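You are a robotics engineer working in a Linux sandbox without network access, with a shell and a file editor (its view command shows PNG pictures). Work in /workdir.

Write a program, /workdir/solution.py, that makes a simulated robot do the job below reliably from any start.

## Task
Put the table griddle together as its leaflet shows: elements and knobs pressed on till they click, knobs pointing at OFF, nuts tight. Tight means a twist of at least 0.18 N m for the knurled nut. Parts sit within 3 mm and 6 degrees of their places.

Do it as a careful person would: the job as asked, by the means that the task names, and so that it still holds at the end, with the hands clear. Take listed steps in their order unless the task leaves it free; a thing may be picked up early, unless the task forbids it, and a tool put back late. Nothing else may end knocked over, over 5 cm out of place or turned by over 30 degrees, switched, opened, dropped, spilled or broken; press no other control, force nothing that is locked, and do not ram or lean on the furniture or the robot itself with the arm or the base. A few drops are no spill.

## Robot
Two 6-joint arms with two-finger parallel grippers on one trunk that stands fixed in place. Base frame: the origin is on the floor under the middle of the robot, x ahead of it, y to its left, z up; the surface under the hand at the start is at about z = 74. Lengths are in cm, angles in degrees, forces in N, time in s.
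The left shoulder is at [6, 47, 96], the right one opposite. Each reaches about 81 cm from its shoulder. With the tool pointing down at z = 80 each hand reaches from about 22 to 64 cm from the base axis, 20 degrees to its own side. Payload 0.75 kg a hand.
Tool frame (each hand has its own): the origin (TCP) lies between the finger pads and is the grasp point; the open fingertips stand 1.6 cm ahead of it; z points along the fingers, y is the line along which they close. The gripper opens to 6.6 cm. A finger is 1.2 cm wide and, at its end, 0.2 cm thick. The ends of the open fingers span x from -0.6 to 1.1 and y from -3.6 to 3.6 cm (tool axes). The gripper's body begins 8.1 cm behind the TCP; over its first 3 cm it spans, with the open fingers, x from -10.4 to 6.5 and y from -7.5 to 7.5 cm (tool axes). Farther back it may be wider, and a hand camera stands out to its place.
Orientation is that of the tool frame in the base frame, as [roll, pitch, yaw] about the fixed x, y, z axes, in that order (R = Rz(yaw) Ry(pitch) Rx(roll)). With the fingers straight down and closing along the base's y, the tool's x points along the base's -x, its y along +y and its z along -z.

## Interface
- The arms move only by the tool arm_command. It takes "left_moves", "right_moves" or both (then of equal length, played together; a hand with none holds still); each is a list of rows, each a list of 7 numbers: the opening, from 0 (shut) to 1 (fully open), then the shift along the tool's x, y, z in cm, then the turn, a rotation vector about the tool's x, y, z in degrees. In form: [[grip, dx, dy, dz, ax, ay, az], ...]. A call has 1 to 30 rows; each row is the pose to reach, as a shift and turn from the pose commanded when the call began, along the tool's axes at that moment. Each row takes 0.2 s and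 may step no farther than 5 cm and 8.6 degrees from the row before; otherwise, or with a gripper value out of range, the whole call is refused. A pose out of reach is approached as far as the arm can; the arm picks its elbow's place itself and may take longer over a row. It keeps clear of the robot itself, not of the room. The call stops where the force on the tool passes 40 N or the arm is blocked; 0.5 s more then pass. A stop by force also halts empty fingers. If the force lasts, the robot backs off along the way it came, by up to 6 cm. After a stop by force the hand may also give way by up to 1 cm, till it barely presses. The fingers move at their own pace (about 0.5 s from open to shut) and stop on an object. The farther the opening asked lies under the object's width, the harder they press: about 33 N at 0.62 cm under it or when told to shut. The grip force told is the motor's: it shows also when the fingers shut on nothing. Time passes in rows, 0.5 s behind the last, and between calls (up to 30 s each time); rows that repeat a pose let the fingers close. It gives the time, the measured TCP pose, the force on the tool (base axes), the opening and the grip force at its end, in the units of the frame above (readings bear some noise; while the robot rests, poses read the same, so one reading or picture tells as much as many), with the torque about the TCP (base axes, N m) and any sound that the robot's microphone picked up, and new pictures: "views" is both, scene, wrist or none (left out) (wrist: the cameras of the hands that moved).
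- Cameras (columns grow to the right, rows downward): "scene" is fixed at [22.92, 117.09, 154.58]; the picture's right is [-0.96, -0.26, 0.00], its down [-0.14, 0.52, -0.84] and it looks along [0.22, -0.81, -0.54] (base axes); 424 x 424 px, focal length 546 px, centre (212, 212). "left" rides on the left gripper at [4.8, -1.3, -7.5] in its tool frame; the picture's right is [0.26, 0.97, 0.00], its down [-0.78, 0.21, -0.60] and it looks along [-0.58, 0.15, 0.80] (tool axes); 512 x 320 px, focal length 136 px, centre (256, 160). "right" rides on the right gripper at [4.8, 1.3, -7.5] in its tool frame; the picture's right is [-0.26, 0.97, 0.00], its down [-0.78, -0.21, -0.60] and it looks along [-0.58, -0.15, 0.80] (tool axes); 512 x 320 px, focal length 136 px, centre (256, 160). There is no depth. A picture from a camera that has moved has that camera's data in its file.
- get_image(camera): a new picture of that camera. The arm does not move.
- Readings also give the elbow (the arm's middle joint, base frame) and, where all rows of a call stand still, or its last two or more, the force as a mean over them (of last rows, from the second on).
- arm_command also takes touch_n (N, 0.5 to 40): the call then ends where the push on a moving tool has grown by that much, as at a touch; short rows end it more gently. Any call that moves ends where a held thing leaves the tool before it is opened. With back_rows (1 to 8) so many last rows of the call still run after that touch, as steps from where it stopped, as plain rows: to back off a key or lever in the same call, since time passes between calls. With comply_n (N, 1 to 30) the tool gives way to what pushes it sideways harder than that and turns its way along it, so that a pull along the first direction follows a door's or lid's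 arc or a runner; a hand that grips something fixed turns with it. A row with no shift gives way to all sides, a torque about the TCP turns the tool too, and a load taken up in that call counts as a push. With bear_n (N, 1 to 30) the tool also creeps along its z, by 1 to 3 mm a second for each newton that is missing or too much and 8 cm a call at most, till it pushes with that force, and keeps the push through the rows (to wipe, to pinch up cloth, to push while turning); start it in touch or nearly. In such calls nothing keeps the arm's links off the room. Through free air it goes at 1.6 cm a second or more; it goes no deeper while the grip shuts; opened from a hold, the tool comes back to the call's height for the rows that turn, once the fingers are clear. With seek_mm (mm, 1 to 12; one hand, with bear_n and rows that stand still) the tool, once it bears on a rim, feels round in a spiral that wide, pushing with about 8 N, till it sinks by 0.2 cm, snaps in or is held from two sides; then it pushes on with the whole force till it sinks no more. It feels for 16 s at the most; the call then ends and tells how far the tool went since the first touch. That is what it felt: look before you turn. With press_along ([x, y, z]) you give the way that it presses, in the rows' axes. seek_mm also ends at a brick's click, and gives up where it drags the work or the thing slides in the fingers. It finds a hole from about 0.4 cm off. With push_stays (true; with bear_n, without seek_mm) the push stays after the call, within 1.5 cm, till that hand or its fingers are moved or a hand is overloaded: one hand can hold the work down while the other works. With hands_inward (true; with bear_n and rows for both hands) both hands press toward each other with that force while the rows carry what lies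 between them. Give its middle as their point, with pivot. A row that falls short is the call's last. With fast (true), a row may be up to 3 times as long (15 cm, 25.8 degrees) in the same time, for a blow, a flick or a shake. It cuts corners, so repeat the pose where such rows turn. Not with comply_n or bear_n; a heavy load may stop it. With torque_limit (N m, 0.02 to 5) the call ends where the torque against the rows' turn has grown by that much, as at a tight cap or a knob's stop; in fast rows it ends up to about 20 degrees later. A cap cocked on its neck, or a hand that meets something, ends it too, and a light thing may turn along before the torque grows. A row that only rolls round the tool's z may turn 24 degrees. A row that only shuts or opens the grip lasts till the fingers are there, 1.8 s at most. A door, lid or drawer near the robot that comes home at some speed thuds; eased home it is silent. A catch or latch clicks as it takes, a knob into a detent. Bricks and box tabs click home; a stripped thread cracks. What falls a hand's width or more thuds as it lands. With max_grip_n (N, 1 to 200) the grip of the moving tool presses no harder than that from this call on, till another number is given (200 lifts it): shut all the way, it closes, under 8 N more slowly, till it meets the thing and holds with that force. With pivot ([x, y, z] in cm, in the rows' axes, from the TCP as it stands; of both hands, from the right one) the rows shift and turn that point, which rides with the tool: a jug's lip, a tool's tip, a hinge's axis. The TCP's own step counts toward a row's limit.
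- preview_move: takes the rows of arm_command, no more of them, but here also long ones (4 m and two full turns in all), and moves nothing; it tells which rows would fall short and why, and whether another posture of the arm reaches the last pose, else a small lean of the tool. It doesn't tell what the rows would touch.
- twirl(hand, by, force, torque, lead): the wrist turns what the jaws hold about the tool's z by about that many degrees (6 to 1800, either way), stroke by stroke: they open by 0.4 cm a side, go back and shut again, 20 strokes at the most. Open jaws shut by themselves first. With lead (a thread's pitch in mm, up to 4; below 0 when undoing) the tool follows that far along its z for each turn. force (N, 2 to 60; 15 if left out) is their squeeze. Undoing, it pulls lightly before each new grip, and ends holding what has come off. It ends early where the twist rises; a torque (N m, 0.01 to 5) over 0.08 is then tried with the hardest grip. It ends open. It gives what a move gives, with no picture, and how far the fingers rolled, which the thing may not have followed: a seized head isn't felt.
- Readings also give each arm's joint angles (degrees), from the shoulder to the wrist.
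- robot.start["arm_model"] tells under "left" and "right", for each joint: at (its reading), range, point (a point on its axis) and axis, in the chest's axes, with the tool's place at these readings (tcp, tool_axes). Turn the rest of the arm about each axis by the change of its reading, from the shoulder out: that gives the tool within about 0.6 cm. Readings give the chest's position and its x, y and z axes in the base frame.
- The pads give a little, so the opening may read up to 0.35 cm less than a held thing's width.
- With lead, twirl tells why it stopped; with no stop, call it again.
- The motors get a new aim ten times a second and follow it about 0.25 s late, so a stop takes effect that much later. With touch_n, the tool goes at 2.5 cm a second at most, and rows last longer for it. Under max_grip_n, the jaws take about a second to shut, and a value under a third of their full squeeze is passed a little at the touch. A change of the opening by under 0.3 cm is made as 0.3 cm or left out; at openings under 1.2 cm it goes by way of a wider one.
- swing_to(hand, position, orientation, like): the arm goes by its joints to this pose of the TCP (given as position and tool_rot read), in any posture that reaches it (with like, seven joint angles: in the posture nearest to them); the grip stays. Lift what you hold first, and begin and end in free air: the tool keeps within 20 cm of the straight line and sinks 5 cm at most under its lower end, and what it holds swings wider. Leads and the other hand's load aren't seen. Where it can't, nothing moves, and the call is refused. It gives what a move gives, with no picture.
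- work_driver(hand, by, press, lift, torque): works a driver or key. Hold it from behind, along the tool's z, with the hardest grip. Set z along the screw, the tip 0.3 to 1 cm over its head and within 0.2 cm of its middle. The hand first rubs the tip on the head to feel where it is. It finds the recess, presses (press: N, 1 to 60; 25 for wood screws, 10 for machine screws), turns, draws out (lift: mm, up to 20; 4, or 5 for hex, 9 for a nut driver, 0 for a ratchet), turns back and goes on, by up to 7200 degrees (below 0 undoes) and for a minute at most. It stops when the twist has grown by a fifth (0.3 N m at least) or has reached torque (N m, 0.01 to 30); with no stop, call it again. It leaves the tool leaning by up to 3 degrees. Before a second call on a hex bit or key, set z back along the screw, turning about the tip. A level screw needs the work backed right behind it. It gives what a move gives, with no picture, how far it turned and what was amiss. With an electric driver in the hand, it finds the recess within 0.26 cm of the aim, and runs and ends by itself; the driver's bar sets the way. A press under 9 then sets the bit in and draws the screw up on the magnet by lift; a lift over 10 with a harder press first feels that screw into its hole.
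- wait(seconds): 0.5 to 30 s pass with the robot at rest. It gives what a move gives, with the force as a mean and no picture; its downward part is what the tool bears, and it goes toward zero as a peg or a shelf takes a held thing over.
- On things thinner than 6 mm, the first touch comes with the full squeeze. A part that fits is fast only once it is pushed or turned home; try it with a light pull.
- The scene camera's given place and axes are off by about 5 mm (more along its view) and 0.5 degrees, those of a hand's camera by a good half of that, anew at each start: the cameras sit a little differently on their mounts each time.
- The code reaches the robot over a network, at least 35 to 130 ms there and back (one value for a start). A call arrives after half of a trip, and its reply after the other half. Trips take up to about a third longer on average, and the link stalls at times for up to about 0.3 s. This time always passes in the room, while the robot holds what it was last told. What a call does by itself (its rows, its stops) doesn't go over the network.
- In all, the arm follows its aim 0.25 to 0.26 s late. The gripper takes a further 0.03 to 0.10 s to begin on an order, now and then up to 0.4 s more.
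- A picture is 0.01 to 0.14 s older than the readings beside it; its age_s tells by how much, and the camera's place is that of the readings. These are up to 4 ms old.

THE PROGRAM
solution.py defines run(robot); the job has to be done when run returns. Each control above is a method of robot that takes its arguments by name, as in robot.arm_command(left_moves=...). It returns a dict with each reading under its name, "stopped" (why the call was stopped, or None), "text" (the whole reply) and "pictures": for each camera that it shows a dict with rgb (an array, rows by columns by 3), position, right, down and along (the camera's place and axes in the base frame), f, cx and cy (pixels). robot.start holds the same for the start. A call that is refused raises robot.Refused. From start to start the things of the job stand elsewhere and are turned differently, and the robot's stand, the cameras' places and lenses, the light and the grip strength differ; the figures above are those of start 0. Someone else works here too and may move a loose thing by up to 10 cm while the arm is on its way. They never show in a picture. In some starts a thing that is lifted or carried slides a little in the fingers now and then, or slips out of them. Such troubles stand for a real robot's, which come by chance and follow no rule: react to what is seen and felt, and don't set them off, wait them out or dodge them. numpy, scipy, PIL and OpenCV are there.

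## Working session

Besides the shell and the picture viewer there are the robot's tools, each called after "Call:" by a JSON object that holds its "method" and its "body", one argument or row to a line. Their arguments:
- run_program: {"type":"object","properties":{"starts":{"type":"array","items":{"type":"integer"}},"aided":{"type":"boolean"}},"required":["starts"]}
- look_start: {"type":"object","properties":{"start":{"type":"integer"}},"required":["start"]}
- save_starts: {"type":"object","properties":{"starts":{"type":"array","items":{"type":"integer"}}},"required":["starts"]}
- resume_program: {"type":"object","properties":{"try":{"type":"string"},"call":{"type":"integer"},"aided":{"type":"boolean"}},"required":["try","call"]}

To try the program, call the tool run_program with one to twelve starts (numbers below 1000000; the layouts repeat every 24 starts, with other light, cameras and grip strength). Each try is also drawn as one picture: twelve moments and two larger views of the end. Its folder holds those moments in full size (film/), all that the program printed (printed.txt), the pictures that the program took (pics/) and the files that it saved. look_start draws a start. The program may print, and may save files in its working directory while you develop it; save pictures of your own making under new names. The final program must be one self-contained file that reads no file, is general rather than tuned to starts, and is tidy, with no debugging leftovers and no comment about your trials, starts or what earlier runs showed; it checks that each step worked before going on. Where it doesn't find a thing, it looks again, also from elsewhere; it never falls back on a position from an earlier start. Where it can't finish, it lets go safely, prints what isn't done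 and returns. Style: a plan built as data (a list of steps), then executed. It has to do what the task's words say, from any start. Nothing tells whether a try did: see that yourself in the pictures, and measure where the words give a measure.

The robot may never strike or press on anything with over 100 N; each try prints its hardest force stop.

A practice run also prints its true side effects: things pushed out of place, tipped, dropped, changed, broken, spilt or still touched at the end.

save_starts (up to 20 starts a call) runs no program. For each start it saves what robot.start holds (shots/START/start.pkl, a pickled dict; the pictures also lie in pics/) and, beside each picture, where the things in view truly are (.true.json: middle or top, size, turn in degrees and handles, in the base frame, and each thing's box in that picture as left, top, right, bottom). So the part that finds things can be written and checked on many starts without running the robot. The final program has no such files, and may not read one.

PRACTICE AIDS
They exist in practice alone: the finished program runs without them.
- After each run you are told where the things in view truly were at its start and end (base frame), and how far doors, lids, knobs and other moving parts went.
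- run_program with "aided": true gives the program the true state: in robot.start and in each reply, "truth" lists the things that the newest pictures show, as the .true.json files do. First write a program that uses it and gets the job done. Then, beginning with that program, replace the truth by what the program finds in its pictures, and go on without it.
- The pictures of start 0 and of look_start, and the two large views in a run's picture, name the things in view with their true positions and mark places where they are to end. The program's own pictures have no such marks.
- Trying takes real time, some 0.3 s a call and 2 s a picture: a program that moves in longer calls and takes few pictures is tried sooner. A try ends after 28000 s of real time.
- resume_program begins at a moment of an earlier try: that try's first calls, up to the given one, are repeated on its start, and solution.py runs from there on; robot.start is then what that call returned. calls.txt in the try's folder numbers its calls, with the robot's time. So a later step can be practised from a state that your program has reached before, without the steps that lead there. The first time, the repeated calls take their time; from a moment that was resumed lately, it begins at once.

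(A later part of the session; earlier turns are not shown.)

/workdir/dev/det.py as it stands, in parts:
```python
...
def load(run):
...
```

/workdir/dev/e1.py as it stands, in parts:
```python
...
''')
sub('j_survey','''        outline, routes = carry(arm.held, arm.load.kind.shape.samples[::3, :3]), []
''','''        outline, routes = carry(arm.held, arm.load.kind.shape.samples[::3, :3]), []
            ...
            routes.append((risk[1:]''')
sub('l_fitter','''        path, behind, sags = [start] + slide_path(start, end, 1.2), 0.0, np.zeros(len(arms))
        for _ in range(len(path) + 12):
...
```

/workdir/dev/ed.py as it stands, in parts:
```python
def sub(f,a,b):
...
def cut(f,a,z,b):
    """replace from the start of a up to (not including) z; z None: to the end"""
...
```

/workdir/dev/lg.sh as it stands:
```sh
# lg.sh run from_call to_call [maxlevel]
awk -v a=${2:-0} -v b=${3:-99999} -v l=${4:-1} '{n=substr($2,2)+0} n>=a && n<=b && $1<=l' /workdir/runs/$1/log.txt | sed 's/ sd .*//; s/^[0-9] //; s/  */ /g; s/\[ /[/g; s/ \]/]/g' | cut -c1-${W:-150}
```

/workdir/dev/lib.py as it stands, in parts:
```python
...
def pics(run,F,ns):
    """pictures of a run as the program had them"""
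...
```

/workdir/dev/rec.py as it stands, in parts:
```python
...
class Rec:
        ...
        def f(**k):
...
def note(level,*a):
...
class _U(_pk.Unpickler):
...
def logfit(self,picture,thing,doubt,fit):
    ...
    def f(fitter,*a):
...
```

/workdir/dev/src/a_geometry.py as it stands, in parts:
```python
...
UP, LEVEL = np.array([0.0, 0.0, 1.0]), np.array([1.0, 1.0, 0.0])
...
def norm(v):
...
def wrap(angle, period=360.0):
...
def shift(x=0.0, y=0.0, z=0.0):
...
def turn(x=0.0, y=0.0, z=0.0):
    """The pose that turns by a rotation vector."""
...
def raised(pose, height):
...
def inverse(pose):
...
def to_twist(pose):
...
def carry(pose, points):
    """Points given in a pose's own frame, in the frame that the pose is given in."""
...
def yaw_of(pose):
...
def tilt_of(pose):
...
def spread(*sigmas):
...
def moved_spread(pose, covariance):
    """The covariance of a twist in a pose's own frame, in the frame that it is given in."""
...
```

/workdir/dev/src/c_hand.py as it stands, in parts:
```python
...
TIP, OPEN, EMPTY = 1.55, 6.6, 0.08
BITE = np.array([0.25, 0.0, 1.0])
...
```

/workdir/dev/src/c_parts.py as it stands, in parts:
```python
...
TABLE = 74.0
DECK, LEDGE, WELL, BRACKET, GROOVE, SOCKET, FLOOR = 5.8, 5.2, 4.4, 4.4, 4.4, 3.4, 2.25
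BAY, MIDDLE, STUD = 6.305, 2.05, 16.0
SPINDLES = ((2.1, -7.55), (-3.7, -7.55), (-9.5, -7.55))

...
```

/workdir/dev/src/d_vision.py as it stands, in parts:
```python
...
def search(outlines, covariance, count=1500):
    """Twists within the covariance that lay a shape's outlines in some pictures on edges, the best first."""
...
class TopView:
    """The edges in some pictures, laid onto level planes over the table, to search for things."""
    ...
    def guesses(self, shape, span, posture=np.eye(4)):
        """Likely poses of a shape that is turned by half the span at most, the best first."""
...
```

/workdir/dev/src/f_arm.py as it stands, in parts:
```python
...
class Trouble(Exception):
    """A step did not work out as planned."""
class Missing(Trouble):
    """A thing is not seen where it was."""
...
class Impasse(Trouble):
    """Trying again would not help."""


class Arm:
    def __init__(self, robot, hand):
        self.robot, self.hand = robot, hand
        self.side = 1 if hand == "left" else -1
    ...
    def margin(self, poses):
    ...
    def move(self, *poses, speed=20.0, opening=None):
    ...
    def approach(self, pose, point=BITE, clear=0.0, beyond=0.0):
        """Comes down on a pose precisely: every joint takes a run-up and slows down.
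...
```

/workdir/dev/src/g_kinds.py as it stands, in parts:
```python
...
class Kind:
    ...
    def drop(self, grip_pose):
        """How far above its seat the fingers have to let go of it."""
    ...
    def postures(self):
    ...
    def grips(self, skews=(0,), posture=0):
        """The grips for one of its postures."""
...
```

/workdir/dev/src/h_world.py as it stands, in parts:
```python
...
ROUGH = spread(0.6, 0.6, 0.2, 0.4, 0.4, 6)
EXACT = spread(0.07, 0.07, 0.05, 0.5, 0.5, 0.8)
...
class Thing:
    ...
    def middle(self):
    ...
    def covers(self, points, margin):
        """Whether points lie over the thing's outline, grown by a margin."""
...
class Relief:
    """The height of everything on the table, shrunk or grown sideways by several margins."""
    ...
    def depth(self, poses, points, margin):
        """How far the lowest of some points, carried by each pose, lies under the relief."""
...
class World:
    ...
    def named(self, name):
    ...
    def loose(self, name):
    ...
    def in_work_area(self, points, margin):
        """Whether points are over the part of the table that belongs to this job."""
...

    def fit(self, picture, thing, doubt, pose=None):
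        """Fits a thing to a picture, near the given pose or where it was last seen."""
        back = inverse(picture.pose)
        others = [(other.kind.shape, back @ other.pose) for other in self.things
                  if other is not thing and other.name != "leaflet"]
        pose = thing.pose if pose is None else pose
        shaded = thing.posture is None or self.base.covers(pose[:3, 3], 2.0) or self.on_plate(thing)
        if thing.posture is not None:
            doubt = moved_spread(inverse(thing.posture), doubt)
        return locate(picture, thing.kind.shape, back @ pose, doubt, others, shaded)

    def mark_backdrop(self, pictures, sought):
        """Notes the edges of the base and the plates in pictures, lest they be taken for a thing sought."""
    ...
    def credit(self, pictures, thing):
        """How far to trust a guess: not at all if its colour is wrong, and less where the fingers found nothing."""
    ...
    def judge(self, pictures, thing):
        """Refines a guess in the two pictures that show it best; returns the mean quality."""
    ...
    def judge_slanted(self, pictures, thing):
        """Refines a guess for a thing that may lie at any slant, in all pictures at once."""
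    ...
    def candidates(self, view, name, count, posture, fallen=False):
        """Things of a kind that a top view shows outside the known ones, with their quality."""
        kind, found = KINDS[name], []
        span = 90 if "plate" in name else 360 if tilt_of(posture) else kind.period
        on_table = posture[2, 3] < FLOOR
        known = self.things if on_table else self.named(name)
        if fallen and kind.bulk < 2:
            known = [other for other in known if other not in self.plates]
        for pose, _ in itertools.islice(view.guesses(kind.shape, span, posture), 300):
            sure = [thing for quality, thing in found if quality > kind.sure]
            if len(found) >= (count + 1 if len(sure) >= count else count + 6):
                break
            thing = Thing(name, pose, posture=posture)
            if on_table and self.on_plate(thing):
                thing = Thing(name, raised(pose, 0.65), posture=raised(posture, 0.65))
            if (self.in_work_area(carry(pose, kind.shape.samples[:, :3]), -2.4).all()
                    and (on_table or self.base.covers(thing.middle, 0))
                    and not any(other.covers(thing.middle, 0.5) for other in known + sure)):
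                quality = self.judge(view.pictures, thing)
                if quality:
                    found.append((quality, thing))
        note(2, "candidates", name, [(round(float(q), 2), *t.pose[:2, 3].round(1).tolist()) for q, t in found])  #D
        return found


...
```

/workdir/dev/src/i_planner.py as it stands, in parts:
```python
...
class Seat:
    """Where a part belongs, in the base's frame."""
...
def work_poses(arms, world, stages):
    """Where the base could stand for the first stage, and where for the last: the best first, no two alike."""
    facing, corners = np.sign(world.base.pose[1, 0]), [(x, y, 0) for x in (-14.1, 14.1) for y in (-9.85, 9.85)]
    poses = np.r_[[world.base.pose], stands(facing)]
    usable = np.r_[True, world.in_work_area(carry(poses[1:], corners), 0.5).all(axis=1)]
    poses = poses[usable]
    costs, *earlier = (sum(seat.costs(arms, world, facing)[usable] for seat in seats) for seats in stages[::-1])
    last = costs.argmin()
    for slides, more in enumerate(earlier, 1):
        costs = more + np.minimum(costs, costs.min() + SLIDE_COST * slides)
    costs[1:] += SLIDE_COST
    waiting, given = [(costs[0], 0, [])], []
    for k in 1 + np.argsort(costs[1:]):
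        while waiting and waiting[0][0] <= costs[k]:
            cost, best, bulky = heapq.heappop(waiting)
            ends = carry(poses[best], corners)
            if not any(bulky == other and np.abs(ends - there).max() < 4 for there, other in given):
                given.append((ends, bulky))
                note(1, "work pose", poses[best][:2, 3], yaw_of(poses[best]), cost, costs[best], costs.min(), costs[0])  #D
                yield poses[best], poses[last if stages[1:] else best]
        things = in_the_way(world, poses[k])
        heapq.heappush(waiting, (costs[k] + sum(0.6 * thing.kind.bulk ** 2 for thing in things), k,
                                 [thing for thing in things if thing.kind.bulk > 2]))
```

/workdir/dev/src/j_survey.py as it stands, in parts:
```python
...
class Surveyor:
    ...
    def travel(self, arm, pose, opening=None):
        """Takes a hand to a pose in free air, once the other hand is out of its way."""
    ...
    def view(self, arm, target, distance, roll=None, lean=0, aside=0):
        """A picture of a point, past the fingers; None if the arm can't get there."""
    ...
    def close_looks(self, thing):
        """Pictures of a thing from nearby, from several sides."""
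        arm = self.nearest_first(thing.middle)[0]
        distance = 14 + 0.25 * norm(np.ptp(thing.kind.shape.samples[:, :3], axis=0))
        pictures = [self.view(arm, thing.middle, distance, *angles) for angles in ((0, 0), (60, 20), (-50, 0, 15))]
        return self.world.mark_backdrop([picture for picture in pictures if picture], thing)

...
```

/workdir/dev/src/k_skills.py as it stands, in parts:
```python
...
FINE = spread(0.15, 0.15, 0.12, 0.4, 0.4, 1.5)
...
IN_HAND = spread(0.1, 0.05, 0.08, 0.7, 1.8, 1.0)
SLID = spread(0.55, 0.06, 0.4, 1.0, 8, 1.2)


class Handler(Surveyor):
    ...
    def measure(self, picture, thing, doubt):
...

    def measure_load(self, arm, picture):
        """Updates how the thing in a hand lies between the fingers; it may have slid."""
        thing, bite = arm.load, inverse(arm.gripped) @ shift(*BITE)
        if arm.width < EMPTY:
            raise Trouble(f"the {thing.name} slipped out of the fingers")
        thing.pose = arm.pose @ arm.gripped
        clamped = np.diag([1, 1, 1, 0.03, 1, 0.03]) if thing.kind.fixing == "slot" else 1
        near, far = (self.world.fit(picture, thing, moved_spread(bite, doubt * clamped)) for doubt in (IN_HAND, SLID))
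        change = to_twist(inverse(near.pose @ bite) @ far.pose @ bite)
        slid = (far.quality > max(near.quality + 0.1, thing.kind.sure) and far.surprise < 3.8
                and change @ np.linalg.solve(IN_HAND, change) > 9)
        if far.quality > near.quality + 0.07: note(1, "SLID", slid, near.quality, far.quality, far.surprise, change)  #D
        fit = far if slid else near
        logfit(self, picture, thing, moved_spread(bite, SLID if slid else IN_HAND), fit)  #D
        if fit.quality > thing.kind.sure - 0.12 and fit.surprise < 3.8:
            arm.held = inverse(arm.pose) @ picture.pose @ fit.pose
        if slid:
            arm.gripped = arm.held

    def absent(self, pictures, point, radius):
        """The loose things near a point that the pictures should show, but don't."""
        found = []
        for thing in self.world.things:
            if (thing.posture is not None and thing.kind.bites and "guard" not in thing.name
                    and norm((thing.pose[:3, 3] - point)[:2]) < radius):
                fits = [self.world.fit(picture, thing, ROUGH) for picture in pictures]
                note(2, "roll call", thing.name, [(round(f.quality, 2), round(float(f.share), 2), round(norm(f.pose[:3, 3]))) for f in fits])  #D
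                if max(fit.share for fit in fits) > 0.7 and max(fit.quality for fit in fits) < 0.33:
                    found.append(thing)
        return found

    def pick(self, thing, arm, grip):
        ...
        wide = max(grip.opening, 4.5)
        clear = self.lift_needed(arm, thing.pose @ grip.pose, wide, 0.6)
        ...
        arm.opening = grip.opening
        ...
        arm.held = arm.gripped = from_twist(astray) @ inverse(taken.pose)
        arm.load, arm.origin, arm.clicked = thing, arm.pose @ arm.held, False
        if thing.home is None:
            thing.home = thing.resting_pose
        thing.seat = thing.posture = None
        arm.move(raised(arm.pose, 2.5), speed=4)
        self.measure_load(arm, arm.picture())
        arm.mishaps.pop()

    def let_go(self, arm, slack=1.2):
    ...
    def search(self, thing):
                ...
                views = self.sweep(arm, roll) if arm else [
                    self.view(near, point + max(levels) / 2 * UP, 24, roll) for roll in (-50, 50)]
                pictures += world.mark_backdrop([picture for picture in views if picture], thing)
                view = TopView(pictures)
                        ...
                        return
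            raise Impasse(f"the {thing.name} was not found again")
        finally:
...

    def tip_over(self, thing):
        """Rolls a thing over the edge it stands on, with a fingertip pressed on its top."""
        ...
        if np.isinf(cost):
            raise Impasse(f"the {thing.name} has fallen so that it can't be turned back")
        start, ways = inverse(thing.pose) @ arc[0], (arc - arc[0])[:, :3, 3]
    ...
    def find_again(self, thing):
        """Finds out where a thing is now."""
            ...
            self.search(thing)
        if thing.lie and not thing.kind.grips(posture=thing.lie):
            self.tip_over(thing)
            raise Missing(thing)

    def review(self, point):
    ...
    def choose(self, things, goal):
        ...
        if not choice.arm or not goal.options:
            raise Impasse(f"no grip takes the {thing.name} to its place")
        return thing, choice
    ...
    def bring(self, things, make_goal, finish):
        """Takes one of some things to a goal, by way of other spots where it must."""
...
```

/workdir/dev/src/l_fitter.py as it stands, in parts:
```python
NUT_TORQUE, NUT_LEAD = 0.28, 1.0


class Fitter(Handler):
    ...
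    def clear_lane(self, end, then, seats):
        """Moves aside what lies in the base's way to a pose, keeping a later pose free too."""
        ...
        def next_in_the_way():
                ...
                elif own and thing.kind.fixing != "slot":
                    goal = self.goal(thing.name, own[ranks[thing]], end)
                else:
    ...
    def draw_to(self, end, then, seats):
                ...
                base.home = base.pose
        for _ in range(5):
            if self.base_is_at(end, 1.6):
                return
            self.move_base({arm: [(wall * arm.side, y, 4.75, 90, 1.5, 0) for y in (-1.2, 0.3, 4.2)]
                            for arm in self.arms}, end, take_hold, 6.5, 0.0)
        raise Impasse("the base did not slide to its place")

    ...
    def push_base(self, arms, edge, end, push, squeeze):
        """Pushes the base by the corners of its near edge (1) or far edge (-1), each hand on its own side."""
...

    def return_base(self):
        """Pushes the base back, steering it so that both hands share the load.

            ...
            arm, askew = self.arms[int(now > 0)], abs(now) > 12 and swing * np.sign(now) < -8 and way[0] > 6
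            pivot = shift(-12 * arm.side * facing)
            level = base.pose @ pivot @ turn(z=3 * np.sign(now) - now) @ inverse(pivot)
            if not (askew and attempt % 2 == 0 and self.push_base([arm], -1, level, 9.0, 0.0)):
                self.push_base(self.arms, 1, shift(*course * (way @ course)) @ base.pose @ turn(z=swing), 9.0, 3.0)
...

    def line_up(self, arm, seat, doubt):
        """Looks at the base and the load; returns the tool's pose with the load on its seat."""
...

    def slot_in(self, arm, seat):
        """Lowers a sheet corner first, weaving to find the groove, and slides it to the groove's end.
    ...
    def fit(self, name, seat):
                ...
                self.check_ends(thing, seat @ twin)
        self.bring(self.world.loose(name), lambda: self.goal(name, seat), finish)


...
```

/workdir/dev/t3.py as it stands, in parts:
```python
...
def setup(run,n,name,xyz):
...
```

```bash
cd /workdir/dev; rm -rf src_bak5; cp -r src src_bak5; cat rec.py | sed -n 1,46p; sed -n 62,90p rec.py; cat build.py ed.py; sed -n 250,353p src/d_vision.py
```

```text
import pickle as _pk, time as _time, traceback as _tb, os as _os
np.set_printoptions(precision=2,suppress=True,linewidth=250)
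_R=[]
class Rec:
    """records calls; pictures go to the stream as PNG"""
    def __init__(s,robot,n=0):
        s._r=robot;s.start=robot.start;s.Refused=robot.Refused;s._f=open('calls.pkl','wb');s._n=n;s._log('start',{},robot.start);s.clock=0;s._t=open('log.txt','w');_R[:]=[s]
    def _log(s,n,k,r):
        r=dict(r,n=s._n);r['pictures']={c:dict(p,rgb=cv2.imencode('.png',np.asarray(p['rgb']))[1]) for c,p in (r.get('pictures') or {}).items()}
        _pk.dump((n,k,r),s._f);s._f.flush()
    def __reduce__(s): return (int,())
    def __getattr__(s,n):
        if n.startswith('__'): raise AttributeError(n)
        def f(**k):
            if n=='arm_command' and 'open' in _bench:
                h,row,g=_bench.pop('open')
                for r in k[h+'_moves'][row:]: r[0]=g
            try: r=getattr(s._r,n)(**k)
            except Exception as e: s._n+=1;note(0,'REFUSED',n,e);raise
            s._n+=1;s.clock=r.get('clock',s.clock);s._log(n,k,r)
            extra=[l for l in r.get('text','').split('\n') if l.strip() and not l.startswith(('clock','left_','right_','chest','left joints','right joints','stops so far','stopped in'))] if n!='get_image' else []
            if r.get('stopped') or extra: note(1,'SAID',n,r.get('stopped') or '',extra)
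            return r
        return f
_quiet=[]
def note(level,*a):
    if _quiet and level: level+=2
    a=[round(float(x),2) if isinstance(x,(float,np.floating)) else x for x in a]
    if _R: s=_R[0];print(level,f'[{s._n} {s.clock:.0f}s]',*a,file=s._t,flush=True)
    elif level<=globals().get('LOGLEVEL',1): print(*a)
def keep(what,**k):
    if _R: _pk.dump(('data:'+what,k,{'n':_R[0]._n}),_R[0]._f)
class _P(_pk.Pickler):
    def persistent_id(s,o):
        if isinstance(o,type) and globals().get(o.__name__) is o: return o.__name__
class _U(_pk.Unpickler):
    def persistent_load(s,n): return globals()[n]
def checkpoint(worker,step):
    note(0,'== step',step,'cpu',_time.process_time())
    _P(open(f'state_{step}.pkl','wb')).dump((worker,step,_R[0]._n))
def restore(path): return _U(open(path,'rb')).load()
def resume(robot,path):
    w,step,n=restore(path);robot._n=n;w.robot=robot
    for a in w.arms: a.robot=robot;a.read(robot.start) if a.hand+'_position' in robot.start else 0
    return w,step

def bench_step(action):
    if 'DROP' not in globals(): return action
    def f(fitter,*a):
        try: action(fitter,*a)
        except Impasse as e:
            note(0,'BENCH FAIL',e)
            with suppress(Trouble): fitter.empty_hands()
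    return f
"""build.py: dev build with logging; build.py final: tidy build; build.py x.py: dev build + experiment"""
import sys,glob,re
src='\n\n'.join(open(f).read() for f in sorted(glob.glob('/workdir/dev/src/[a-z]_*.py')))
if sys.argv[1:]==['final']: src=''.join(l for l in src.splitlines(True) if not l.rstrip().endswith('#D'))
else: src+='\n\n'+open('/workdir/dev/rec.py').read()+''.join('\n'+(open(a).read() if a.endswith('.py') else a+'\n') for a in sys.argv[1:])
compile(src,'s','exec');open('/workdir/solution.py','w').write(src);print(src.count('\n'),'lines')
def sub(f,a,b):
    f='/workdir/dev/src/'+f.removesuffix('.py')+'.py';s=open(f).read(); assert s.count(a)==1,(f,a,s.count(a)); open(f,'w').write(s.replace(a,b))
def cut(f,a,z,b):
    """replace from the start of a up to (not including) z; z None: to the end"""
    f='/workdir/dev/src/'+f.removesuffix('.py')+'.py';s=open(f).read(); assert s.count(a)==1,(f,a,s.count(a)); i=s.index(a);j=s.index(z,i+1) if z else len(s);open(f,'w').write(s[:i]+b+s[j:])
    outline = Outline(picture, shape, expected, others, shaded)
    if len(outline.points) < 8:
        return Fit(expected, covariance)
    fits = []
    for twist in search([outline], covariance):
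        pose = expected @ from_twist(twist)
        fits.append(refine(Outline(picture, shape, pose, others, shaded), pose, expected, covariance))
    return max(fits, key=lambda fit: fit.quality - 0.003 * fit.surprise ** 2)


def tint(picture, shape, pose):
    """How much brighter, redder and less blue a thing is than what lies around it."""
    if shape.cylinders:
        x, y, radius, z0, z1 = shape.cylinders[0]
        low, high = np.array([x - radius, y - radius, z0]), np.array([x + radius, y + radius, z1])
    else:
        low, high = shape.boxes[0]
    parts = np.array(list(itertools.product((0.3, 0.43, 0.57, 0.7), (0.3, 0.5, 0.7), (0.9,))))
    inner = picture.project(carry(pose, low + parts * (high - low)))
    outer = cv2.convexHull(picture.project(carry(pose, shape.samples[:, :3])).astype(np.float32))[:, 0]
    outer = outer + 5 * unit(outer - inner.mean(axis=0))
    colours = [np.median(sample(picture.rgb, pixels[None, picture.shows(pixels)])[0], axis=0)
               if picture.shows(pixels).any() else np.zeros(3) for pixels in (inner, outer)]
    red, green, blue = np.log((colours[0] + 8) / (colours[1] + 8))
    return np.array([green, red - green, green - blue])


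class TopView:
    """The edges in some pictures, laid onto level planes over the table, to search for things."""

    def __init__(self, pictures, cell=0.4, low=(14, -66), high=(100, 66)):
        self.pictures, self.cell, self.low = pictures, cell, np.array(low, float)
        axes = [np.arange(a, b, cell) for a, b in zip(low, high)]
        self.grid = np.stack(np.meshgrid(*axes, [TABLE], indexing="ij"), axis=-1)[:, :, 0]
        self.layers = {}

    @staticmethod
    def sharpness(picture, points):
        """A weight that grows with the pixels that a level patch takes up."""
        ahead = carry(inverse(picture.pose), points)
        density = picture.focal ** 2 * (picture.pose[2, 3] - points[..., 2]) / ahead[..., 2] ** 3
        pixels = picture.project(ahead)
        return np.clip(density, 0, 60) ** 2 * (picture.shows(pixels) & (ahead[..., 2] > 1))

    def layer(self, height):
        """Edge strength by the way along the edge, first bright side left, then either side."""
        if height not in self.layers:
            size = self.grid.shape[:2]
            stack = np.zeros((DIRECTIONS * 3 // 2, *size), np.float32)
            total = sum(self.sharpness(p, self.grid[::2, ::2] + height * UP) for p in self.pictures)
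            total = cv2.resize(total.astype(np.float32), size[::-1]) + 1
            for picture in self.pictures:
                rows, cols, strength, angle = picture.thin_edges()
                pixels = np.c_[cols, rows] + 0.5
                rays = picture.rays([pixels, pixels + np.c_[-np.sin(angle), np.cos(angle)]])
                rays = rays @ picture.pose[:3, :3].T
                drop = TABLE + height - picture.pose[2, 3]
                points, ends = picture.pose[:3, 3] + rays * drop / np.minimum(rays[..., 2:], -0.01)
                cells = np.round((points[:, :2] - self.low) / self.cell).astype(int)
                keep = ((cells >= 0) & (cells < size)).all(axis=1)
                along = (ends - points)[keep]
                amount = (strength[keep] * self.sharpness(picture, points[keep])
                          * np.linalg.norm(along, axis=1) * 2.5 / self.cell)
                angle = np.arctan2(along[:, 1], along[:, 0])
                nearest = np.round(angle / (2 * np.pi) * DIRECTIONS).astype(int)
                for way in (nearest - 1, nearest, nearest + 1):
                    match = np.cos(angle - way * 2 * np.pi / DIRECTIONS) ** 8
                    np.add.at(stack, (way % DIRECTIONS, *cells[keep].T), amount * match)
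            for way in range(DIRECTIONS):
                stack[way] = np.minimum(cv2.GaussianBlur(stack[way], (5, 5), 1.0) / total, 0.9)
            half = DIRECTIONS // 2
            stack[DIRECTIONS:] = np.maximum(stack[:half], stack[half:DIRECTIONS])
            for plane in stack:
                plane -= np.minimum(0.8 * cv2.blur(plane, (11, 11)), plane)
            self.layers[height] = (stack * 255).astype(np.uint8)
        return self.layers[height]

    def scores(self, shape, posture, most=70):
        """How well a shape, turned and raised by the posture, matches at each cell."""
        eye = carry(inverse(posture), 1e3 * UP)
        points, tangents, tones, weights = shape.seen_from(eye)
        points, tangents = carry(posture, points), tangents @ posture[:3, :3].T
        weights = np.cumsum(weights * (np.abs(tangents[:, 2]) < 0.5))
        size, total = self.grid.shape[:2], np.zeros(self.grid.shape[:2], np.uint16)
        for k in np.searchsorted(weights, (np.arange(most) + 0.5) / most * weights[-1]):
            angle = np.arctan2(tangents[k, 1], tangents[k, 0]) + np.pi * (tones[k] < 0)
            way = round(angle / (2 * np.pi) * DIRECTIONS) % DIRECTIONS
            way = DIRECTIONS + way % (DIRECTIONS // 2) if tones[k] == EITHER else way
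            steps = np.round(points[k, :2] / self.cell).astype(int)
            source, target = (tuple(slice(max(s, 0), max(n + min(s, 0), 0))
                                    for s, n in zip(sign * steps, size)) for sign in (1, -1))
            total[target] += self.layer(round(points[k, 2] / 0.65) * 0.65)[way][source]
        return total / (255 * most)

    def guesses(self, shape, span, posture=np.eye(4)):
        """Likely poses of a shape that is turned by half the span at most, the best first."""
        radius = np.linalg.norm(carry(posture, shape.samples[:, :3])[:, :2], axis=1).max()
        turns = int(span * RAD * radius / (1.8 * self.cell)) + 1
        yaws = (np.arange(turns) - turns // 2) * span / turns
        scores = np.array([self.scores(shape, turn(z=yaw) @ posture) for yaw in yaws], np.float32)
        best, choice = scores.max(axis=0), scores.argmax(axis=0)
        peaks = np.argwhere((best == cv2.dilate(best, np.ones((7, 7)))) & (best > 0.08))
        for cell in sorted(map(tuple, peaks), key=lambda cell: -best[cell]):
            yield flat_pose(*self.grid[cell], yaws[choice[cell]]) @ posture, best[cell]
```

```bash
cd /workdir/dev; W=150 sh lg.sh 040_start90 428 472 1 | cut -c1-130; python pk.py "plate" 38 1; python pk.py "rest" 38 1 | wc -l;  python pk.py "" 38 1 | grep BAD | grep -v cup
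```

```text
[433 780s] gripped 0.64 of 0.6 [0.01 0.02 -0.1 -0.05 -0.08 -0.06]
[439 792s] SLID False 0.8 0.88 1.32 [-0.26 0.05 0.38 -0.99 0.57 -0.71]
[440 796s] peck 0 offset [0. 0.] at [-0.2 -0.18 0.93 -0.47 0.51 0.35] sunk -0.33 of 0.42
[441 799s] peck 1 offset [-0.05 0.05] at [-0.19 -0.18 0.92 -0.67 0.51 0.35] sunk -0.32 of 0.4
[442 802s] peck 2 offset [0.01 -0.1] at [0.05 -0.14 0.92 -0.57 0.35 0.47] sunk -0.32 of 0.38
[443 806s] peck 3 offset [0.08 0.1] at [0.04 -0.15 0.91 -1.07 0.36 0.47] sunk -0.31 of 0.36
[444 809s] peck 4 offset [-0.14 -0.03] at [-0.16 -0.17 0.94 -1.27 0.2 0.39] sunk -0.34 of 0.34
[447 816s] peck 5 offset [0.14 -0.09] at [0.05 -0.12 0.42 -0.54 -0.27 -0.7] sunk 0.18 of 0.32
[448 819s] peck 6 offset [-0.05 0.17] at [-0.06 0.07 0.69 -0.95 -0.75 -0.33] sunk -0.09 of 0.3
[449 823s] peck 7 offset [-0.09 -0.17] at [-0.05 -0.05 0.93 -0.93 0.21 0.35] sunk -0.33 of 0.29
[450 826s] peck 8 offset [0.19 0.07] at [0. -0.05 0.94 -1.13 0.14 0.21] sunk -0.34 of 0.28
[451 830s] peck 9 offset [-0.2 0.08] at [-0.52 -0.2 0.98 -1.13 0.22 -0.14] sunk -0.38 of 0.28
[454 836s] peck 10 offset [0.1 -0.21] at [0.15 -0.18 0.48 -0.78 -0.33 -0.38] sunk 0.12 of 0.27
[455 840s] peck 11 offset [0.07 0.23] at [-0.07 0.05 0.69 -0.98 -0.33 -0.57] sunk -0.09 of 0.26
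[456 843s] peck 12 offset [-0.22 -0.13] at [0. 0. 0.52 -0.88 -0.33 -0.47] sunk 0.08 of 0.26
[457 846s] peck 13 offset [0.25 -0.06] at [0.12 -0.04 0.5 -0.68 -0.33 -0.38] sunk 0.1 of 0.25
[458 850s] peck 14 offset [-0.16 0.22] at [-0.03 0.08 0.49 -0.98 -0.25 -0.43] sunk 0.11 of 0.25
[461 856s] peck 15 offset [-0.04 -0.28] at [0.05 -0.09 0.56 -0.63 -0.29 -0.36] sunk 0.04 of 0.24
[462 860s] peck 16 offset [0.22 0.19] at [0.12 0.21 0.59 -0.73 -0.37 -0.5] sunk 0.01 of 0.23
[463 863s] peck 17 offset [-0.3 0.01] at [0.02 0.28 0.58 -0.73 -0.21 -0.11] sunk 0.02 of 0.23
[464 866s] peck 18 offset [0.22 -0.22] at [0.28 -0.14 0.34 -0.55 -0.61 -0.83] sunk 0.26 of 0.22
[467 872s] snug [-0.05 -0.23 0.2 -0.42 0.35 -0.44] [4.1 4. 10.2]
[469 877s] sink 3 [0.14 -0.25 0.2 -0.72 0.12 -0.36] drop 0 [-7.4 16.6 11.5]
038_start74 30.0 1.9 .15/.24 .14/.25 .17/.27 .42/.08 4 | -0.17/0.08 
038_start76 6.0 1.9 .02/.21 .01/.19 .62/.06 3 | -0.06/0.05 
038_start78 6.0 1.9 .10/.09 .68/.04 2 | -0.08/0.06 
038_start79 0.0 1.9 .10/.09 .10/.29 .68/.04 3 | -0.13/0.06 
038_start79 24.0 1.9 .14/.12 .15/.07 .67/.05 3 | -0.15/0.16 
038_start80 6.0 1.9 .09/.08 .08/.20 .11/.08 .66/.17 4 | -0.12/0.04 
038_start80 30.0 1.9 .10/.18 .08/.17 .66/.03 3 | -0.12/0.14 BAD
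038_start81 0.0 1.9 .08/.21 .07/.08 .07/.21 .37/.14 4 | -0.16/0.09 
038_start81 24.0 1.9 .19/.01 .31/.11 .31/.15 .30/.12 .08/.19 .09/.33 .64/.06 8 | -0.14/0.11 
038_start83 6.0 1.9 .10/.06 .67/.01 2 | -0.11/0.02 
038_start83 36.0 1.9 .10/.19 .11/.06 .13/.19 .39/.07 4 | -0.10/0.15 
039_start80 6.0 1.9 .03/.08 .05/.09 .08/.14 .64/.04 4 | -0.06/0.04 
039_start80 30.0 1.9 .14/.09 .08/.18 .72/.11 3 | -0.16/0.11 
039_start84 0.0 1.9 -.04/.17 -.04/.15 -.03/.13 .57/.04 4 | 0.02/0.09 
039_start84 18.0 1.9 -.01/.16 .01/.17 -.06/.45 .58/.16 4 | 0.01/0.12 
039_start85 0.0 1.9 .13/.06 .40/.17 2 | -0.17/0.04 
039_start85 24.0 1.9 .30/.06 .32/.09 .31/.14 .31/.07 .31/.10 .58/.09 6 | -0.03/0.20 
039_start88 0.0 1.9 .01/.10 .03/.11 .60/.09 3 | -0.03/0.02 
039_start88 30.0 1.9 .11/.24 .63/.06 2 | -0.12/0.09 
040_start100 6.0 1.9 .06/.08 .06/.11 .07/.09 .67/.11 4 | -0.07/0.05 
040_start76 6.0 1.9 .05/.21 .36/.15 .08/.37 .38/.16 4 | -0.11/0.04 
040_start90 6.0 1.9 .06/.10 .08/.29 .64/.04 3 | -0.07/0.10 
040_start90 36.0 1.9 .08/.00 .10/.13 .11/.09 .04/.10 .01/.24 .02/.28 .26/.31 19 | 0.20/0.29 
040_start91 0.0 1.9 .37/.11 .70/.09 2 | -0.14/0.11 
040_start92 6.0 1.9 .08/.11 .05/.16 .65/.05 3 | -0.09/0.13 
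040_start92 36.0 1.9 .21/.18 .21/.18 .78/.14 3 | -0.22/0.09 
040_start95 0.0 1.9 .10/.08 .09/.13 .67/.04 3 | -0.10/0.10 
040_start95 18.0 1.9 .29/.16 -.01/.22 .32/.12 .60/.22 4 | -0.06/0.09 
040_start96 36.0 1.9 .03/.16 .04/.15 .06/.14 .58/.03 4 | -0.03/0.09 
040_start97 24.0 1.9 .36/.09 .36/.05 .67/.09 3 | -0.05/0.24 
040_start98 0.0 1.9 .09/.09 .05/.27 .09/.06 .09/.08 .08/.05 .70/.15 6 | -0.14/0.09 
040_start98 30.0 1.9 .11/.18 .17/.20 .18/.15 .41/.09 4 | -0.15/0.06 
040_start99 42.0 1.9 .35/.25 .11/.20 .57/.07 3 | 0.01/0.22 
040_start99 6.0 1.9 .40/.13 .42/.11 2 | 0.17/0.14 
10
038_start80 30.0 1.9 .10/.18 .08/.17 .66/.03 3 | -0.12/0.14 BAD
038_start81 12.0 4.7 .21/.32 .21/.31 .22/.33 .31/.13 .17/.42 .15/.21 .37/.20 14 | 0.36/0.36 0.37/0.34 0.35/0.29 BAD
040_start90 0.0 2.86 .03/.09 .09/.17 .24/.12 .11/.14 .25/.20 .48/.34 .52/.18 9 | -0.06/0.42 BAD
040_start90 54.0 2.86 1.00/.09 1 | 0.18/0.36 BAD
040_start92 6.0 6.5 .47/.08 .63/.11 2 | -0.04/0.35 BAD
040_start94 6.0 6.5 .95/.26 .16/.20 .54/.13 .57/.09 4 | 0.10/0.58 BAD
040_start95 6.0 6.5 .46/.23 .45/.10 .52/.10 .06/.34 .52/.30 .57/.13 6 | 0.15/0.55 BAD
```

```bash
cd /workdir/dev; cat > e.py <<'E'
from ed import *
sub('k_skills','''SLID = spread(0.55, 0.06, 0.4, 1.0, 8, 1.2)
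''','''SLID = spread(0.55, 0.06, 0.4, 1.0, 8, 1.2)
SWUNG = spread(0.06, 0.03, 0.06, 0.5, 7, 0.5)
''')
cut('k_skills','    def measure_load(','    def absent(','''    def measure_load(self, arm, picture, knocked=False):
        """Updates how the thing in a hand lies between the fingers; it may have slid, or swung round in a knock."""
        thing, bite = arm.load, inverse(arm.gripped) @ shift(*BITE)
        if arm.width < EMPTY:
            raise Trouble(f"the {thing.name} slipped out of the fingers")
        thing.pose = arm.pose @ arm.gripped
        clamped = np.diag([1, 1, 1, 0.03, 1, 0.03]) if thing.kind.fixing == "slot" else 1
        near, far = (self.world.fit(picture, thing, moved_spread(bite, doubt * clamped)) for doubt in (IN_HAND, SLID))
        for angle in range(-30, 31, 15) if knocked else ():
            pose = thing.pose @ bite @ turn(y=angle) @ inverse(bite)
            far = max(far, self.world.fit(picture, thing, moved_spread(bite, SWUNG), pose), key=lambda fit: fit.quality)
        change = to_twist(inverse(near.pose @ bite) @ far.pose @ bite)
        slid = (far.quality > max(near.quality + (0.05 if knocked else 0.1), thing.kind.sure) and far.surprise < 3.8
                and change @ np.linalg.solve(IN_HAND, change) > (4 if knocked else 9))
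        if far.quality > near.quality + 0.07 - 0.04 * knocked: note(1, "SLID", slid, near.quality, far.quality, far.surprise, change, "knocked" * knocked)  #D
        fit = far if slid else near
        logfit(self, picture, thing, moved_spread(bite, SLID if slid else IN_HAND), fit)  #D
        if fit.quality > thing.kind.sure - 0.12 and fit.surprise < 3.8:
            arm.held = inverse(arm.pose) @ picture.pose @ fit.pose
        if slid:
            arm.gripped = arm.held

''')
cut('l_fitter','    def line_up(','    def slot_in(','''    def line_up(self, arm, seat, doubt, knocked=False):
        """Looks at the base and the load; returns the tool's pose with the load on its seat."""
        picture = arm.picture()
        self.measure_load(arm, picture, knocked)
        self.measure(picture, self.world.base, doubt)
        goal = self.world.base.pose @ seat @ inverse(arm.held)
        if arm.margin(goal) < -1:
            raise Trouble(f"the {arm.load.name} is held so that its seat is out of reach")
        return goal

    def feel_in(self, arm, seat):
        """Sets the load on its seat's mouth again and again, in a spiral, until it goes in.

        The tool also sinks where the load gives way between the fingers, so a doubtful case is looked at.
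        """
        def is_in():
            x, y, z = (arm.pose @ arm.held - base.pose @ seat)[:3, 3]
            return kind.entry - z > enough and np.hypot(x, y) < 0.22 + radius + 0.12 * (sunk > DEEP)

        base, kind, drift, sunk = self.world.base, arm.load.kind, np.zeros(3), 0
        self.travel(arm, raised(base.pose @ seat, max(kind.entry, DECK - seat[2, 3]) + 2) @ inverse(arm.held))
        goal = self.line_up(arm, seat, ROUGH * 0.5)
        for attempt in range(20):
            if attempt % 5 == 0 or sunk > 0.4:
                arm.approach(raised(goal, kind.entry + 0.5), arm.held[:3, 3], 0.3)
                goal = self.line_up(arm, seat, FINE, attempt > 0)
            point, radius = arm.held[:3, 3], 0.9 * kind.play * np.sqrt(attempt)
            if norm(arm.error(goal, point)[3:]) > 8:
                arm.move(raised(goal, kind.entry + 1.2), speed=6)
            offset = radius * np.array([np.cos(2.4 * attempt), np.sin(2.4 * attempt), 0])
            arm.approach(shift(*(offset + drift)) @ raised(goal, kind.entry), point, 0.3, 0.95)
            error = -arm.error(goal, point)
            sunk, enough = kind.entry - error[2], min(max(kind.bed - 0.02 * attempt, 0.33 - 0.006 * attempt),
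                                                      kind.entry - kind.drop(inverse(arm.held)) - 0.1)
            note(1, "peck", attempt, "offset", offset[:2], "at", error, "sunk", sunk, "of", enough)  #D
            if is_in() and attempt and sunk < min(DEEP, kind.entry - 0.3):
                self.measure_load(arm, arm.picture(), True)
                note(1, "second look", is_in(), (arm.pose @ arm.held - base.pose @ seat)[:3, 3])  #D
            if arm.clicked or is_in():
                return base.pose @ seat @ inverse(arm.held)
            drift += 0.4 * (offset - error[:3]) * LEVEL
        raise Trouble(f"the {arm.load.name} did not go in")

''')
sub('l_fitter','NUT_TORQUE, NUT_LEAD = 0.28, 1.0\n','''NUT_TORQUE, NUT_LEAD = 0.28, 1.0
DEEP = 0.85  # a load that sinks this far at a touch has met nothing on its way
''')
# things under a bracket
sub('f_arm','''    """Trying again would not help."""
''','''    """Trying again would not help."""


class Beyond(Impasse):
    """A thing lies where the hands can't get at it, or where the cameras can't see it."""
''')
sub('k_skills','raise Impasse(f"the {thing.name} was not found again")','raise Beyond(f"the {thing.name} was not found again")')
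sub('k_skills','raise Impasse(f"the {thing.name} has fallen so','raise Beyond(f"the {thing.name} has fallen so')
sub('k_skills','raise Impasse(f"no grip takes','raise Beyond(f"no grip takes')
sub('k_skills','''                    self.view(near, point + max(levels) / 2 * UP, 24, roll) for roll in (-50, 50)]
''','''                    self.view(near, point + max(levels) / 2 * UP, 24, *angles) for angles in ((-50,), (0, 36), (50,))]
''')
sub('k_skills','''        arm.load, arm.origin, arm.clicked = thing, arm.pose @ arm.held, False
''','''        way = self.world.way_out(thing)
        arm.load, arm.origin, arm.clicked = thing, shift(*way) @ arm.pose @ arm.held, False
''')
sub('k_skills','''        thing.seat = thing.posture = None
''','''        thing.seat = thing.posture = None
        if way.any():
            note(0, "WAY OUT", way)  #D
            arm.move(shift(*way) @ raised(arm.pose, 0.5), speed=3)
''')
sub('h_world','''    def fit(self, picture, thing, doubt, pose=None):
''','''    def beside_base(self, thing, margin):
        """Whether a thing is by one of the base's ends, where the brackets hang over the table."""
        x, y, _ = carry(inverse(self.base.pose) @ thing.pose, thing.kind.shape.samples[:, :3]).T
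        return abs(x.mean()) > 14 - margin and ((np.abs(x) < 17.7 + margin) & (np.abs(y) < 9.85 + margin)).any()

    def way_out(self, thing):
        """The shortest shift that takes a thing on the table out from under the base."""
        points = thing.kind.shape.samples[::2, :3]
        on_table = carry(thing.pose, points)[:, 2].min() < TABLE + 1
        ways = [length * turn(z=angle)[:3, 0] for length in range(10 if on_table else 1) for angle in range(0, 360, 30)]
        depths = Relief([self.base]).depth(np.array([shift(*way) @ thing.pose for way in ways]), points, 0.25)
        return ways[np.argmax(depths < 1)]

    def is_borne(self, thing):
        """Whether the table or the base is there to bear a thing at its height."""
        x, y, z = carry(inverse(self.base.pose) @ thing.pose, thing.kind.shape.samples[:, :3]).T
        inside = abs(x.mean()) < 13.5 and abs(y.mean()) < 9.3
        if z.min() < FLOOR - 1:
            return not inside
        return inside or z.min() > BRACKET - 1 and self.base.covers(thing.middle, 0)

    def fit(self, picture, thing, doubt, pose=None):
''')
sub('h_world','''        known = self.things if on_table else self.named(name)
''','''        known = self.things[fallen:] if on_table else self.named(name)
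''')
sub('h_world','''            if (self.in_work_area(carry(pose, kind.shape.samples[:, :3]), -2.4).all()
                    and (on_table or self.base.covers(thing.middle, 0))
''','''            if (self.in_work_area(carry(pose, kind.shape.samples[:, :3]), -2.4).all()
                    and (not fallen or self.is_borne(thing))
''')
sub('j_survey','''        pictures = [self.view(arm, thing.middle, distance, *angles) for angles in ((0, 0), (60, 20), (-50, 0, 15))]
''','''        lean = 22 * self.world.way_out(thing).any()
        pictures = [self.view(arm, thing.middle, distance, *angles)
                    for angles in ((0, lean), (60, lean + 20), (-50, lean, 15))]
''')
sub('l_fitter','''        self.bring(self.world.loose(name), lambda: self.goal(name, seat), finish)
''','''
        things = self.world.loose(name)
        try:
            self.bring(things, lambda: self.goal(name, seat), finish)
        except Beyond:
            hidden = [thing for thing in things if thing.home is not None and self.world.beside_base(thing, 5)]
            if not hidden:
                raise
            self.uncover(min(hidden, key=lambda thing: norm(thing.middle - self.world.base.middle)), Seat(name, seat))
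            self.bring(things, lambda: self.goal(name, seat), finish)
''')
sub('l_fitter','''    def return_base(self):
''','''    def swung(self, arm, angle):
        """The base's pose once a hand has swung the end on its side round the other end."""
        pivot = shift(-12 * arm.side * np.sign(self.world.base.pose[1, 0]))
        return self.world.base.resting_pose @ pivot @ turn(z=angle) @ inverse(pivot)

    def uncover(self, thing, seat):
        """Swings the base's end off a thing that has slid under its bracket, and back once the thing is out of the way."""
        base, arm = self.world.base, self.arms[int(thing.middle[1] < self.world.base.middle[1])]
        start = base.resting_pose
        behind = thing.middle[0] > carry(start, (STUD * arm.side * np.sign(start[1, 0]), MIDDLE, 0))[0] + 1
        edge = -1 if behind and self.world.in_work_area(carry(self.swung(arm, 16 * arm.side), CORNERS), 0).all() else 1
        note(0, "UNCOVER", thing.name, carry(inverse(start), thing.middle), arm.hand, edge)  #D
        self.push_base([arm], edge, self.swung(arm, (16 if edge < 0 else -24 if behind else -19) * arm.side), 9.0, 0.0)
        self.find_again(thing)
        self.clear_lane(start, start, [seat])
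        for _ in range(2):
            if abs(wrap(yaw_of(start) - yaw_of(base.pose))) > 3:
                self.push_base([arm], -edge, self.swung(arm, wrap(yaw_of(start) - yaw_of(base.pose))), 9.0, 0.0)

    def return_base(self):
''')
sub('l_fitter','''            pivot = shift(-12 * arm.side * facing)
            level = base.pose @ pivot @ turn(z=3 * np.sign(now) - now) @ inverse(pivot)
''','''            level = self.swung(arm, 3 * np.sign(now) - now)
''')
sub('l_fitter','own[ranks[thing]]','own[min(ranks[thing], len(own) - 1)]')
sub('c_parts','SPINDLES = (','CORNERS = [(x, y, 0) for x in (-14.1, 14.1) for y in (-9.85, 9.85)]\nSPINDLES = (')
sub('i_planner','facing, corners = np.sign(world.base.pose[1, 0]), [(x, y, 0) for x in (-14.1, 14.1) for y in (-9.85, 9.85)]','facing = np.sign(world.base.pose[1, 0])')
sub('i_planner','carry(poses[1:], corners)','carry(poses[1:], CORNERS)')
sub('i_planner','carry(poses[best], corners)','carry(poses[best], CORNERS)')
sub('k_skills','''        if thing.lie and not thing.kind.grips(posture=thing.lie):
            self.tip_over(thing)
            raise Missing(thing)
''','''        for _ in range(5):
            if thing.lie and not thing.kind.grips(posture=thing.lie):
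                with suppress(Missing):
                    self.tip_over(thing)
                self.search(thing)
''')
E
python e.py; cat t3.py; grep -n "way_out\|candidates(" src/*.py
```

```text
from lib import *
LOGLEVEL=0
def setup(run,n,name,xyz):
    L=calls(run);F=restore(f'/workdir/runs/{run}/state_1.pkl')[0];W=F.world;W.phantoms=[]
    last=[k for nm,k,r in L if nm=='data:fit' and r['n']<=n and 'others' in k][-1]
    assert last['name']==name,last['name']
    W.things=[Thing(a,b,posture=shift(z=b[2,3]-TABLE) if b[2,3]>75 else shift()) for a,b in last['others']];W.settle()
    return F,W,Thing(name,shift(*xyz),posture=None),last
for run,n,ns,name,xyz in (('037_start9',133,(144,146),'knob',(40,30,76)),('037_start2',1322,(1333,1335,1337),'flat plate',(51,14,83)),('037_start13',377,(388,390,392),'ceramic rest',(49.6,-16,81)),('037_start13',408,(419,421,423),'ceramic rest',(46,-19.7,82)),('037_start2',274,(285,287,289),'knob',(40,12,81)),('037_start13',1375,(1382,1384),'knurled nut',(43,19,80)),('036_start2',250,(263,265),'ceramic rest',(49,-14,80))):
    F,W,th,last=setup(run,n,name,xyz);t=time.process_time()
    ns=[r['n'] for nm,k,r in calls(run) if nm=='get_image' and r['n']>n];ns=ns[3:5] if W.base.covers(np.array(xyz),1) else ns[:2]
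    P=W.mark_backdrop(list(pics(run,F,ns).values()),th);view=TopView(P)
    found=[e for lv in ((0,FLOOR,BRACKET,DECK) if W.base.covers(np.array(xyz),8) and 'plate' not in name else (0,)) for p in th.kind.postures() for e in W.candidates(view,name,1,raised(p,lv),True)]
    print(run,n,ns,name,[(round(float(q),2),*t.middle.round(1).tolist(),t.lie) for q,t in sorted(found,key=lambda e:-e[0])[:4]],round(time.process_time()-t))
for run,n0,n,name,xyz in (('036_start9',262,273,'ceramic rest',(47.99,3.24,79.74)),('037_start9',274,285,'ceramic rest',(47.6,3.4,82))):
    F,W,th,last=setup(run,n0,name,xyz)
    P=W.mark_backdrop(list(pics(run,F,(n-4,n-2,n)).values()),th)
    for y in range(-90,90,45):
        th.pose=flat_pose(*xyz,y);print(run,round(W.judge_slanted(P,th),2),th.middle,round(tilt_of(th.pose)))
src/h_world.py:123:    def way_out(self, thing):
src/h_world.py:205:    def candidates(self, view, name, count, posture, fallen=False):
src/j_survey.py:105:        lean = 22 * self.world.way_out(thing).any()
src/j_survey.py:191:        for quality, thing in sorted(self.world.candidates(view, name, count, np.eye(4)), key=lambda entry: -entry[0]):
src/k_skills.py:86:        way = self.world.way_out(thing)
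src/k_skills.py:173:                         for entry in world.candidates(view, thing.name, 1, posture, True)]
```

```bash
cd /workdir/dev; sed -n 1,8p t3.py > t3b.py; cat >> t3b.py <<'E'
for run,n,ns,name,xyz in (('040_start91',960,(967,969,973),'knob',(38,14,81)),):
    F,W,th,last=setup(run,n,name,xyz);t=time.process_time()
    P=W.mark_backdrop(list(pics(run,F,ns).values()),th);view=TopView(P)
    found=[e for lv in (0,FLOOR,BRACKET,DECK) for p in th.kind.postures() for e in W.candidates(view,name,1,raised(p,lv),True)]
    found.sort(key=lambda e:-e[0])
    print(run,n,ns,name,[(round(float(q),2),*t.middle.round(1).tolist(),t.lie) for q,t in found[:4]],round(time.process_time()-t))
    b=found[0][1];print(W.way_out(b),W.beside_base(b,5),carry(inverse(W.base.pose),b.middle))
    s=Thing(name,b.pose,posture=None);print(W.judge_slanted(P,s),s.middle,tilt_of(s.pose))
E
python t3b.py; python t3.py 2>&1 | cut -c1-200; grep -h "TROUBLE\|examine\|FOUND" ../runs/035_start67/log.txt ../runs/025_start43/log.txt | cut -c1-160
```

```text
040_start91 960 (967, 969, 973) knob [(0.48, 40.1, 12.8, 79.5, 0), (0.32, 45.8, -10.5, 81.0, 0), (0.3, 41.4, -2.2, 80.9, 0), (0.29, 34.6, 10.5, 79.5, 0)] 4
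[0. 0. 0.] True [-17.18   1.26   5.48]
0.5918469467991335 [40.16 12.92 76.2 ] 5.5230026538864045
037_start9 133 [140, 142] knob [(0.43, 36.1, 23.5, 75.8, 0), (0.25, 37.6, 30.5, 75.8, 0), (0.15, 44.6, 13.2, 75.1, 0), (0.13, 58.6, 16.4, 75.1, 0)] 1
037_start2 1322 [1335, 1337] flat plate [(0.4, 60.8, 15.2, 74.5, 0), (0.37, 61.2, 7.4, 74.5, 0), (0.34, 61.6, -0.6, 74.5, 0), (0.34, 60.9, -5.8, 74.5, 0)] 2
037_start13 377 [390, 392] ceramic rest [(0.69, 53.1, -22.0, 74.6, 0), (0.65, 53.3, -22.0, 74.7, 1), (0.36, 42.5, -15.6, 76.8, 0), (0.35, 37.7, -12.5, 76.9, 1)] 5
037_start13 408 [421, 423] ceramic rest [(0.61, 52.0, -25.0, 74.7, 1), (0.53, 53.2, -22.0, 74.6, 0), (0.37, 36.7, -18.4, 80.4, 0), (0.36, 44.4, -20.7, 80.5, 1)] 6
037_start2 274 [281, 283] knob [(0.43, 49.1, 8.3, 77.3, 0), (0.39, 35.5, 12.6, 75.1, 0), (0.35, 45.1, -14.5, 79.5, 0), (0.29, 50.3, 1.4, 77.3, 0)] 3
037_start13 1375 [1382, 1384] knurled nut [(0.38, 43.0, 6.4, 80.5, 0), (0.38, 46.1, -3.1, 75.2, 1), (0.35, 41.8, 11.3, 74.7, 0), (0.35, 41.5, 13.7, 79.6, 1)] 4
036_start2 250 [263, 265] ceramic rest [(0.85, 48.7, -16.5, 74.6, 0), (0.71, 48.9, -16.5, 79.1, 1), (0.69, 48.7, -16.4, 74.7, 1), (0.63, 48.3, -16.7, 80.4, 1)] 5
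036_start9 0.76 [48.34  3.38 79.91] 8
036_start9 0.74 [48.11  3.37 80.2 ] 17
036_start9 0.49 [51.87  1.15 79.64] 16
036_start9 0.47 [49.5   3.79 80.12] 61
037_start9 0.51 [49.77  5.38 80.11] 52
037_start9 0.55 [48.29  3.48 81.83] 76
037_start9 0.5 [50.88  1.95 82.5 ] 19
037_start9 0.53 [49.43  5.66 81.06] 65
0 [455 767s] TROUBLE the flat plate is not seen where it should be
0 [459 774s] FOUND flat plate [55.45 28.27 73.95] 0.01
0 [535 912s] TROUBLE the arm stopped (stopped in row 23 (left hand): the held thing left the tool; the commanded pose is now the measured one)
0 [578 969s] FOUND side handle [37.97  8.15 76.26] 0.03
0 [616 1068s] TROUBLE the side handle did not go in
0 [632 1092s] FOUND side handle [50.09 44.41 74.03] 0.01
0 [671 1191s] TROUBLE the side handle did not go in
0 [687 1216s] FOUND side handle [50.08 44.58 74.03] 0.01
0 [726 1316s] TROUBLE the side handle did not go in
0 [745 1345s] FOUND side handle [50.17 44.56 74.01] 0.01
0 [123 196s] TROUBLE the knob is not seen where it should be
0 [128 209s] FOUND knob [42.36  6.97 73.93] 0.02
0 [227 395s] TROUBLE the arm stopped (stopped in row 8 (right hand): the held thing left the tool; the commanded pose is now the measured one)
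0 [236 407s] FOUND ceramic rest [ 57.6  -15.21  73.97] 0.01
0 [417 745s] TROUBLE the arm stopped (stopped in row 6 (left hand): the held thing left the tool; the commanded pose is now the measured one)
0 [426 756s] FOUND ribbed plate [37.27 32.33 73.94] 0.01
0 [435 774s] TROUBLE the arm stopped (stopped in row 11 (left hand): the held thing left the tool; the commanded pose is now the measured one)
```

```bash
cd /workdir/dev; cat >> t3b.py <<'E'
    G=list(itertools.islice(view.guesses(th.kind.shape,360),300))
    for i,(p,s) in enumerate(G):
        if norm(p[:2,3]-(40,13))<3:
            t=Thing(name,p);print(i,p[:3,3],s,W.credit(P,t),W.is_borne(t),[o.name for o in W.things[1:] if o.covers(t.middle,.5)],W.judge(P,t),t.middle,[(round(f.quality,2),round(f.share,2)) for f in [W.fit(q,t,EXACT) for q in P]])
E
python t3b.py
```

```text
040_start91 960 (967, 969, 973) knob [(0.48, 40.1, 12.8, 79.5, 0), (0.32, 45.8, -10.5, 81.0, 0), (0.3, 41.4, -2.2, 80.9, 0), (0.29, 34.6, 10.5, 79.5, 0)] 4
[0. 0. 0.] True [-17.18   1.26   5.48]
0.5918469467991335 [40.16 12.92 76.2 ] 5.5230026538864045
27 [40.4 13.2 74. ] 0.19691877 1.0 True ['side handle', 'knurled nut'] 0.68047829805079 [40.24 12.97 75.09] [(0.61, np.float64(0.49)), (0.74, np.float64(0.39)), (0.6, np.float64(0.38))]
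100 [37.2 12.8 74. ] 0.13557424 1.0 True ['side handle'] 0.3014026984211461 [37.38 12.71 75.09] [(0.33, np.float64(0.49)), (0.35, np.float64(0.24)), (0.36, np.float64(0.54))]
221 [40.4 10.4 74. ] 0.086218484 1.0 True ['side handle', 'knurled nut'] 0.0 [40.4  10.45 75.09] [(0.0, 0.0), (0.0, 0.0), (0.0, 0.0)]
```

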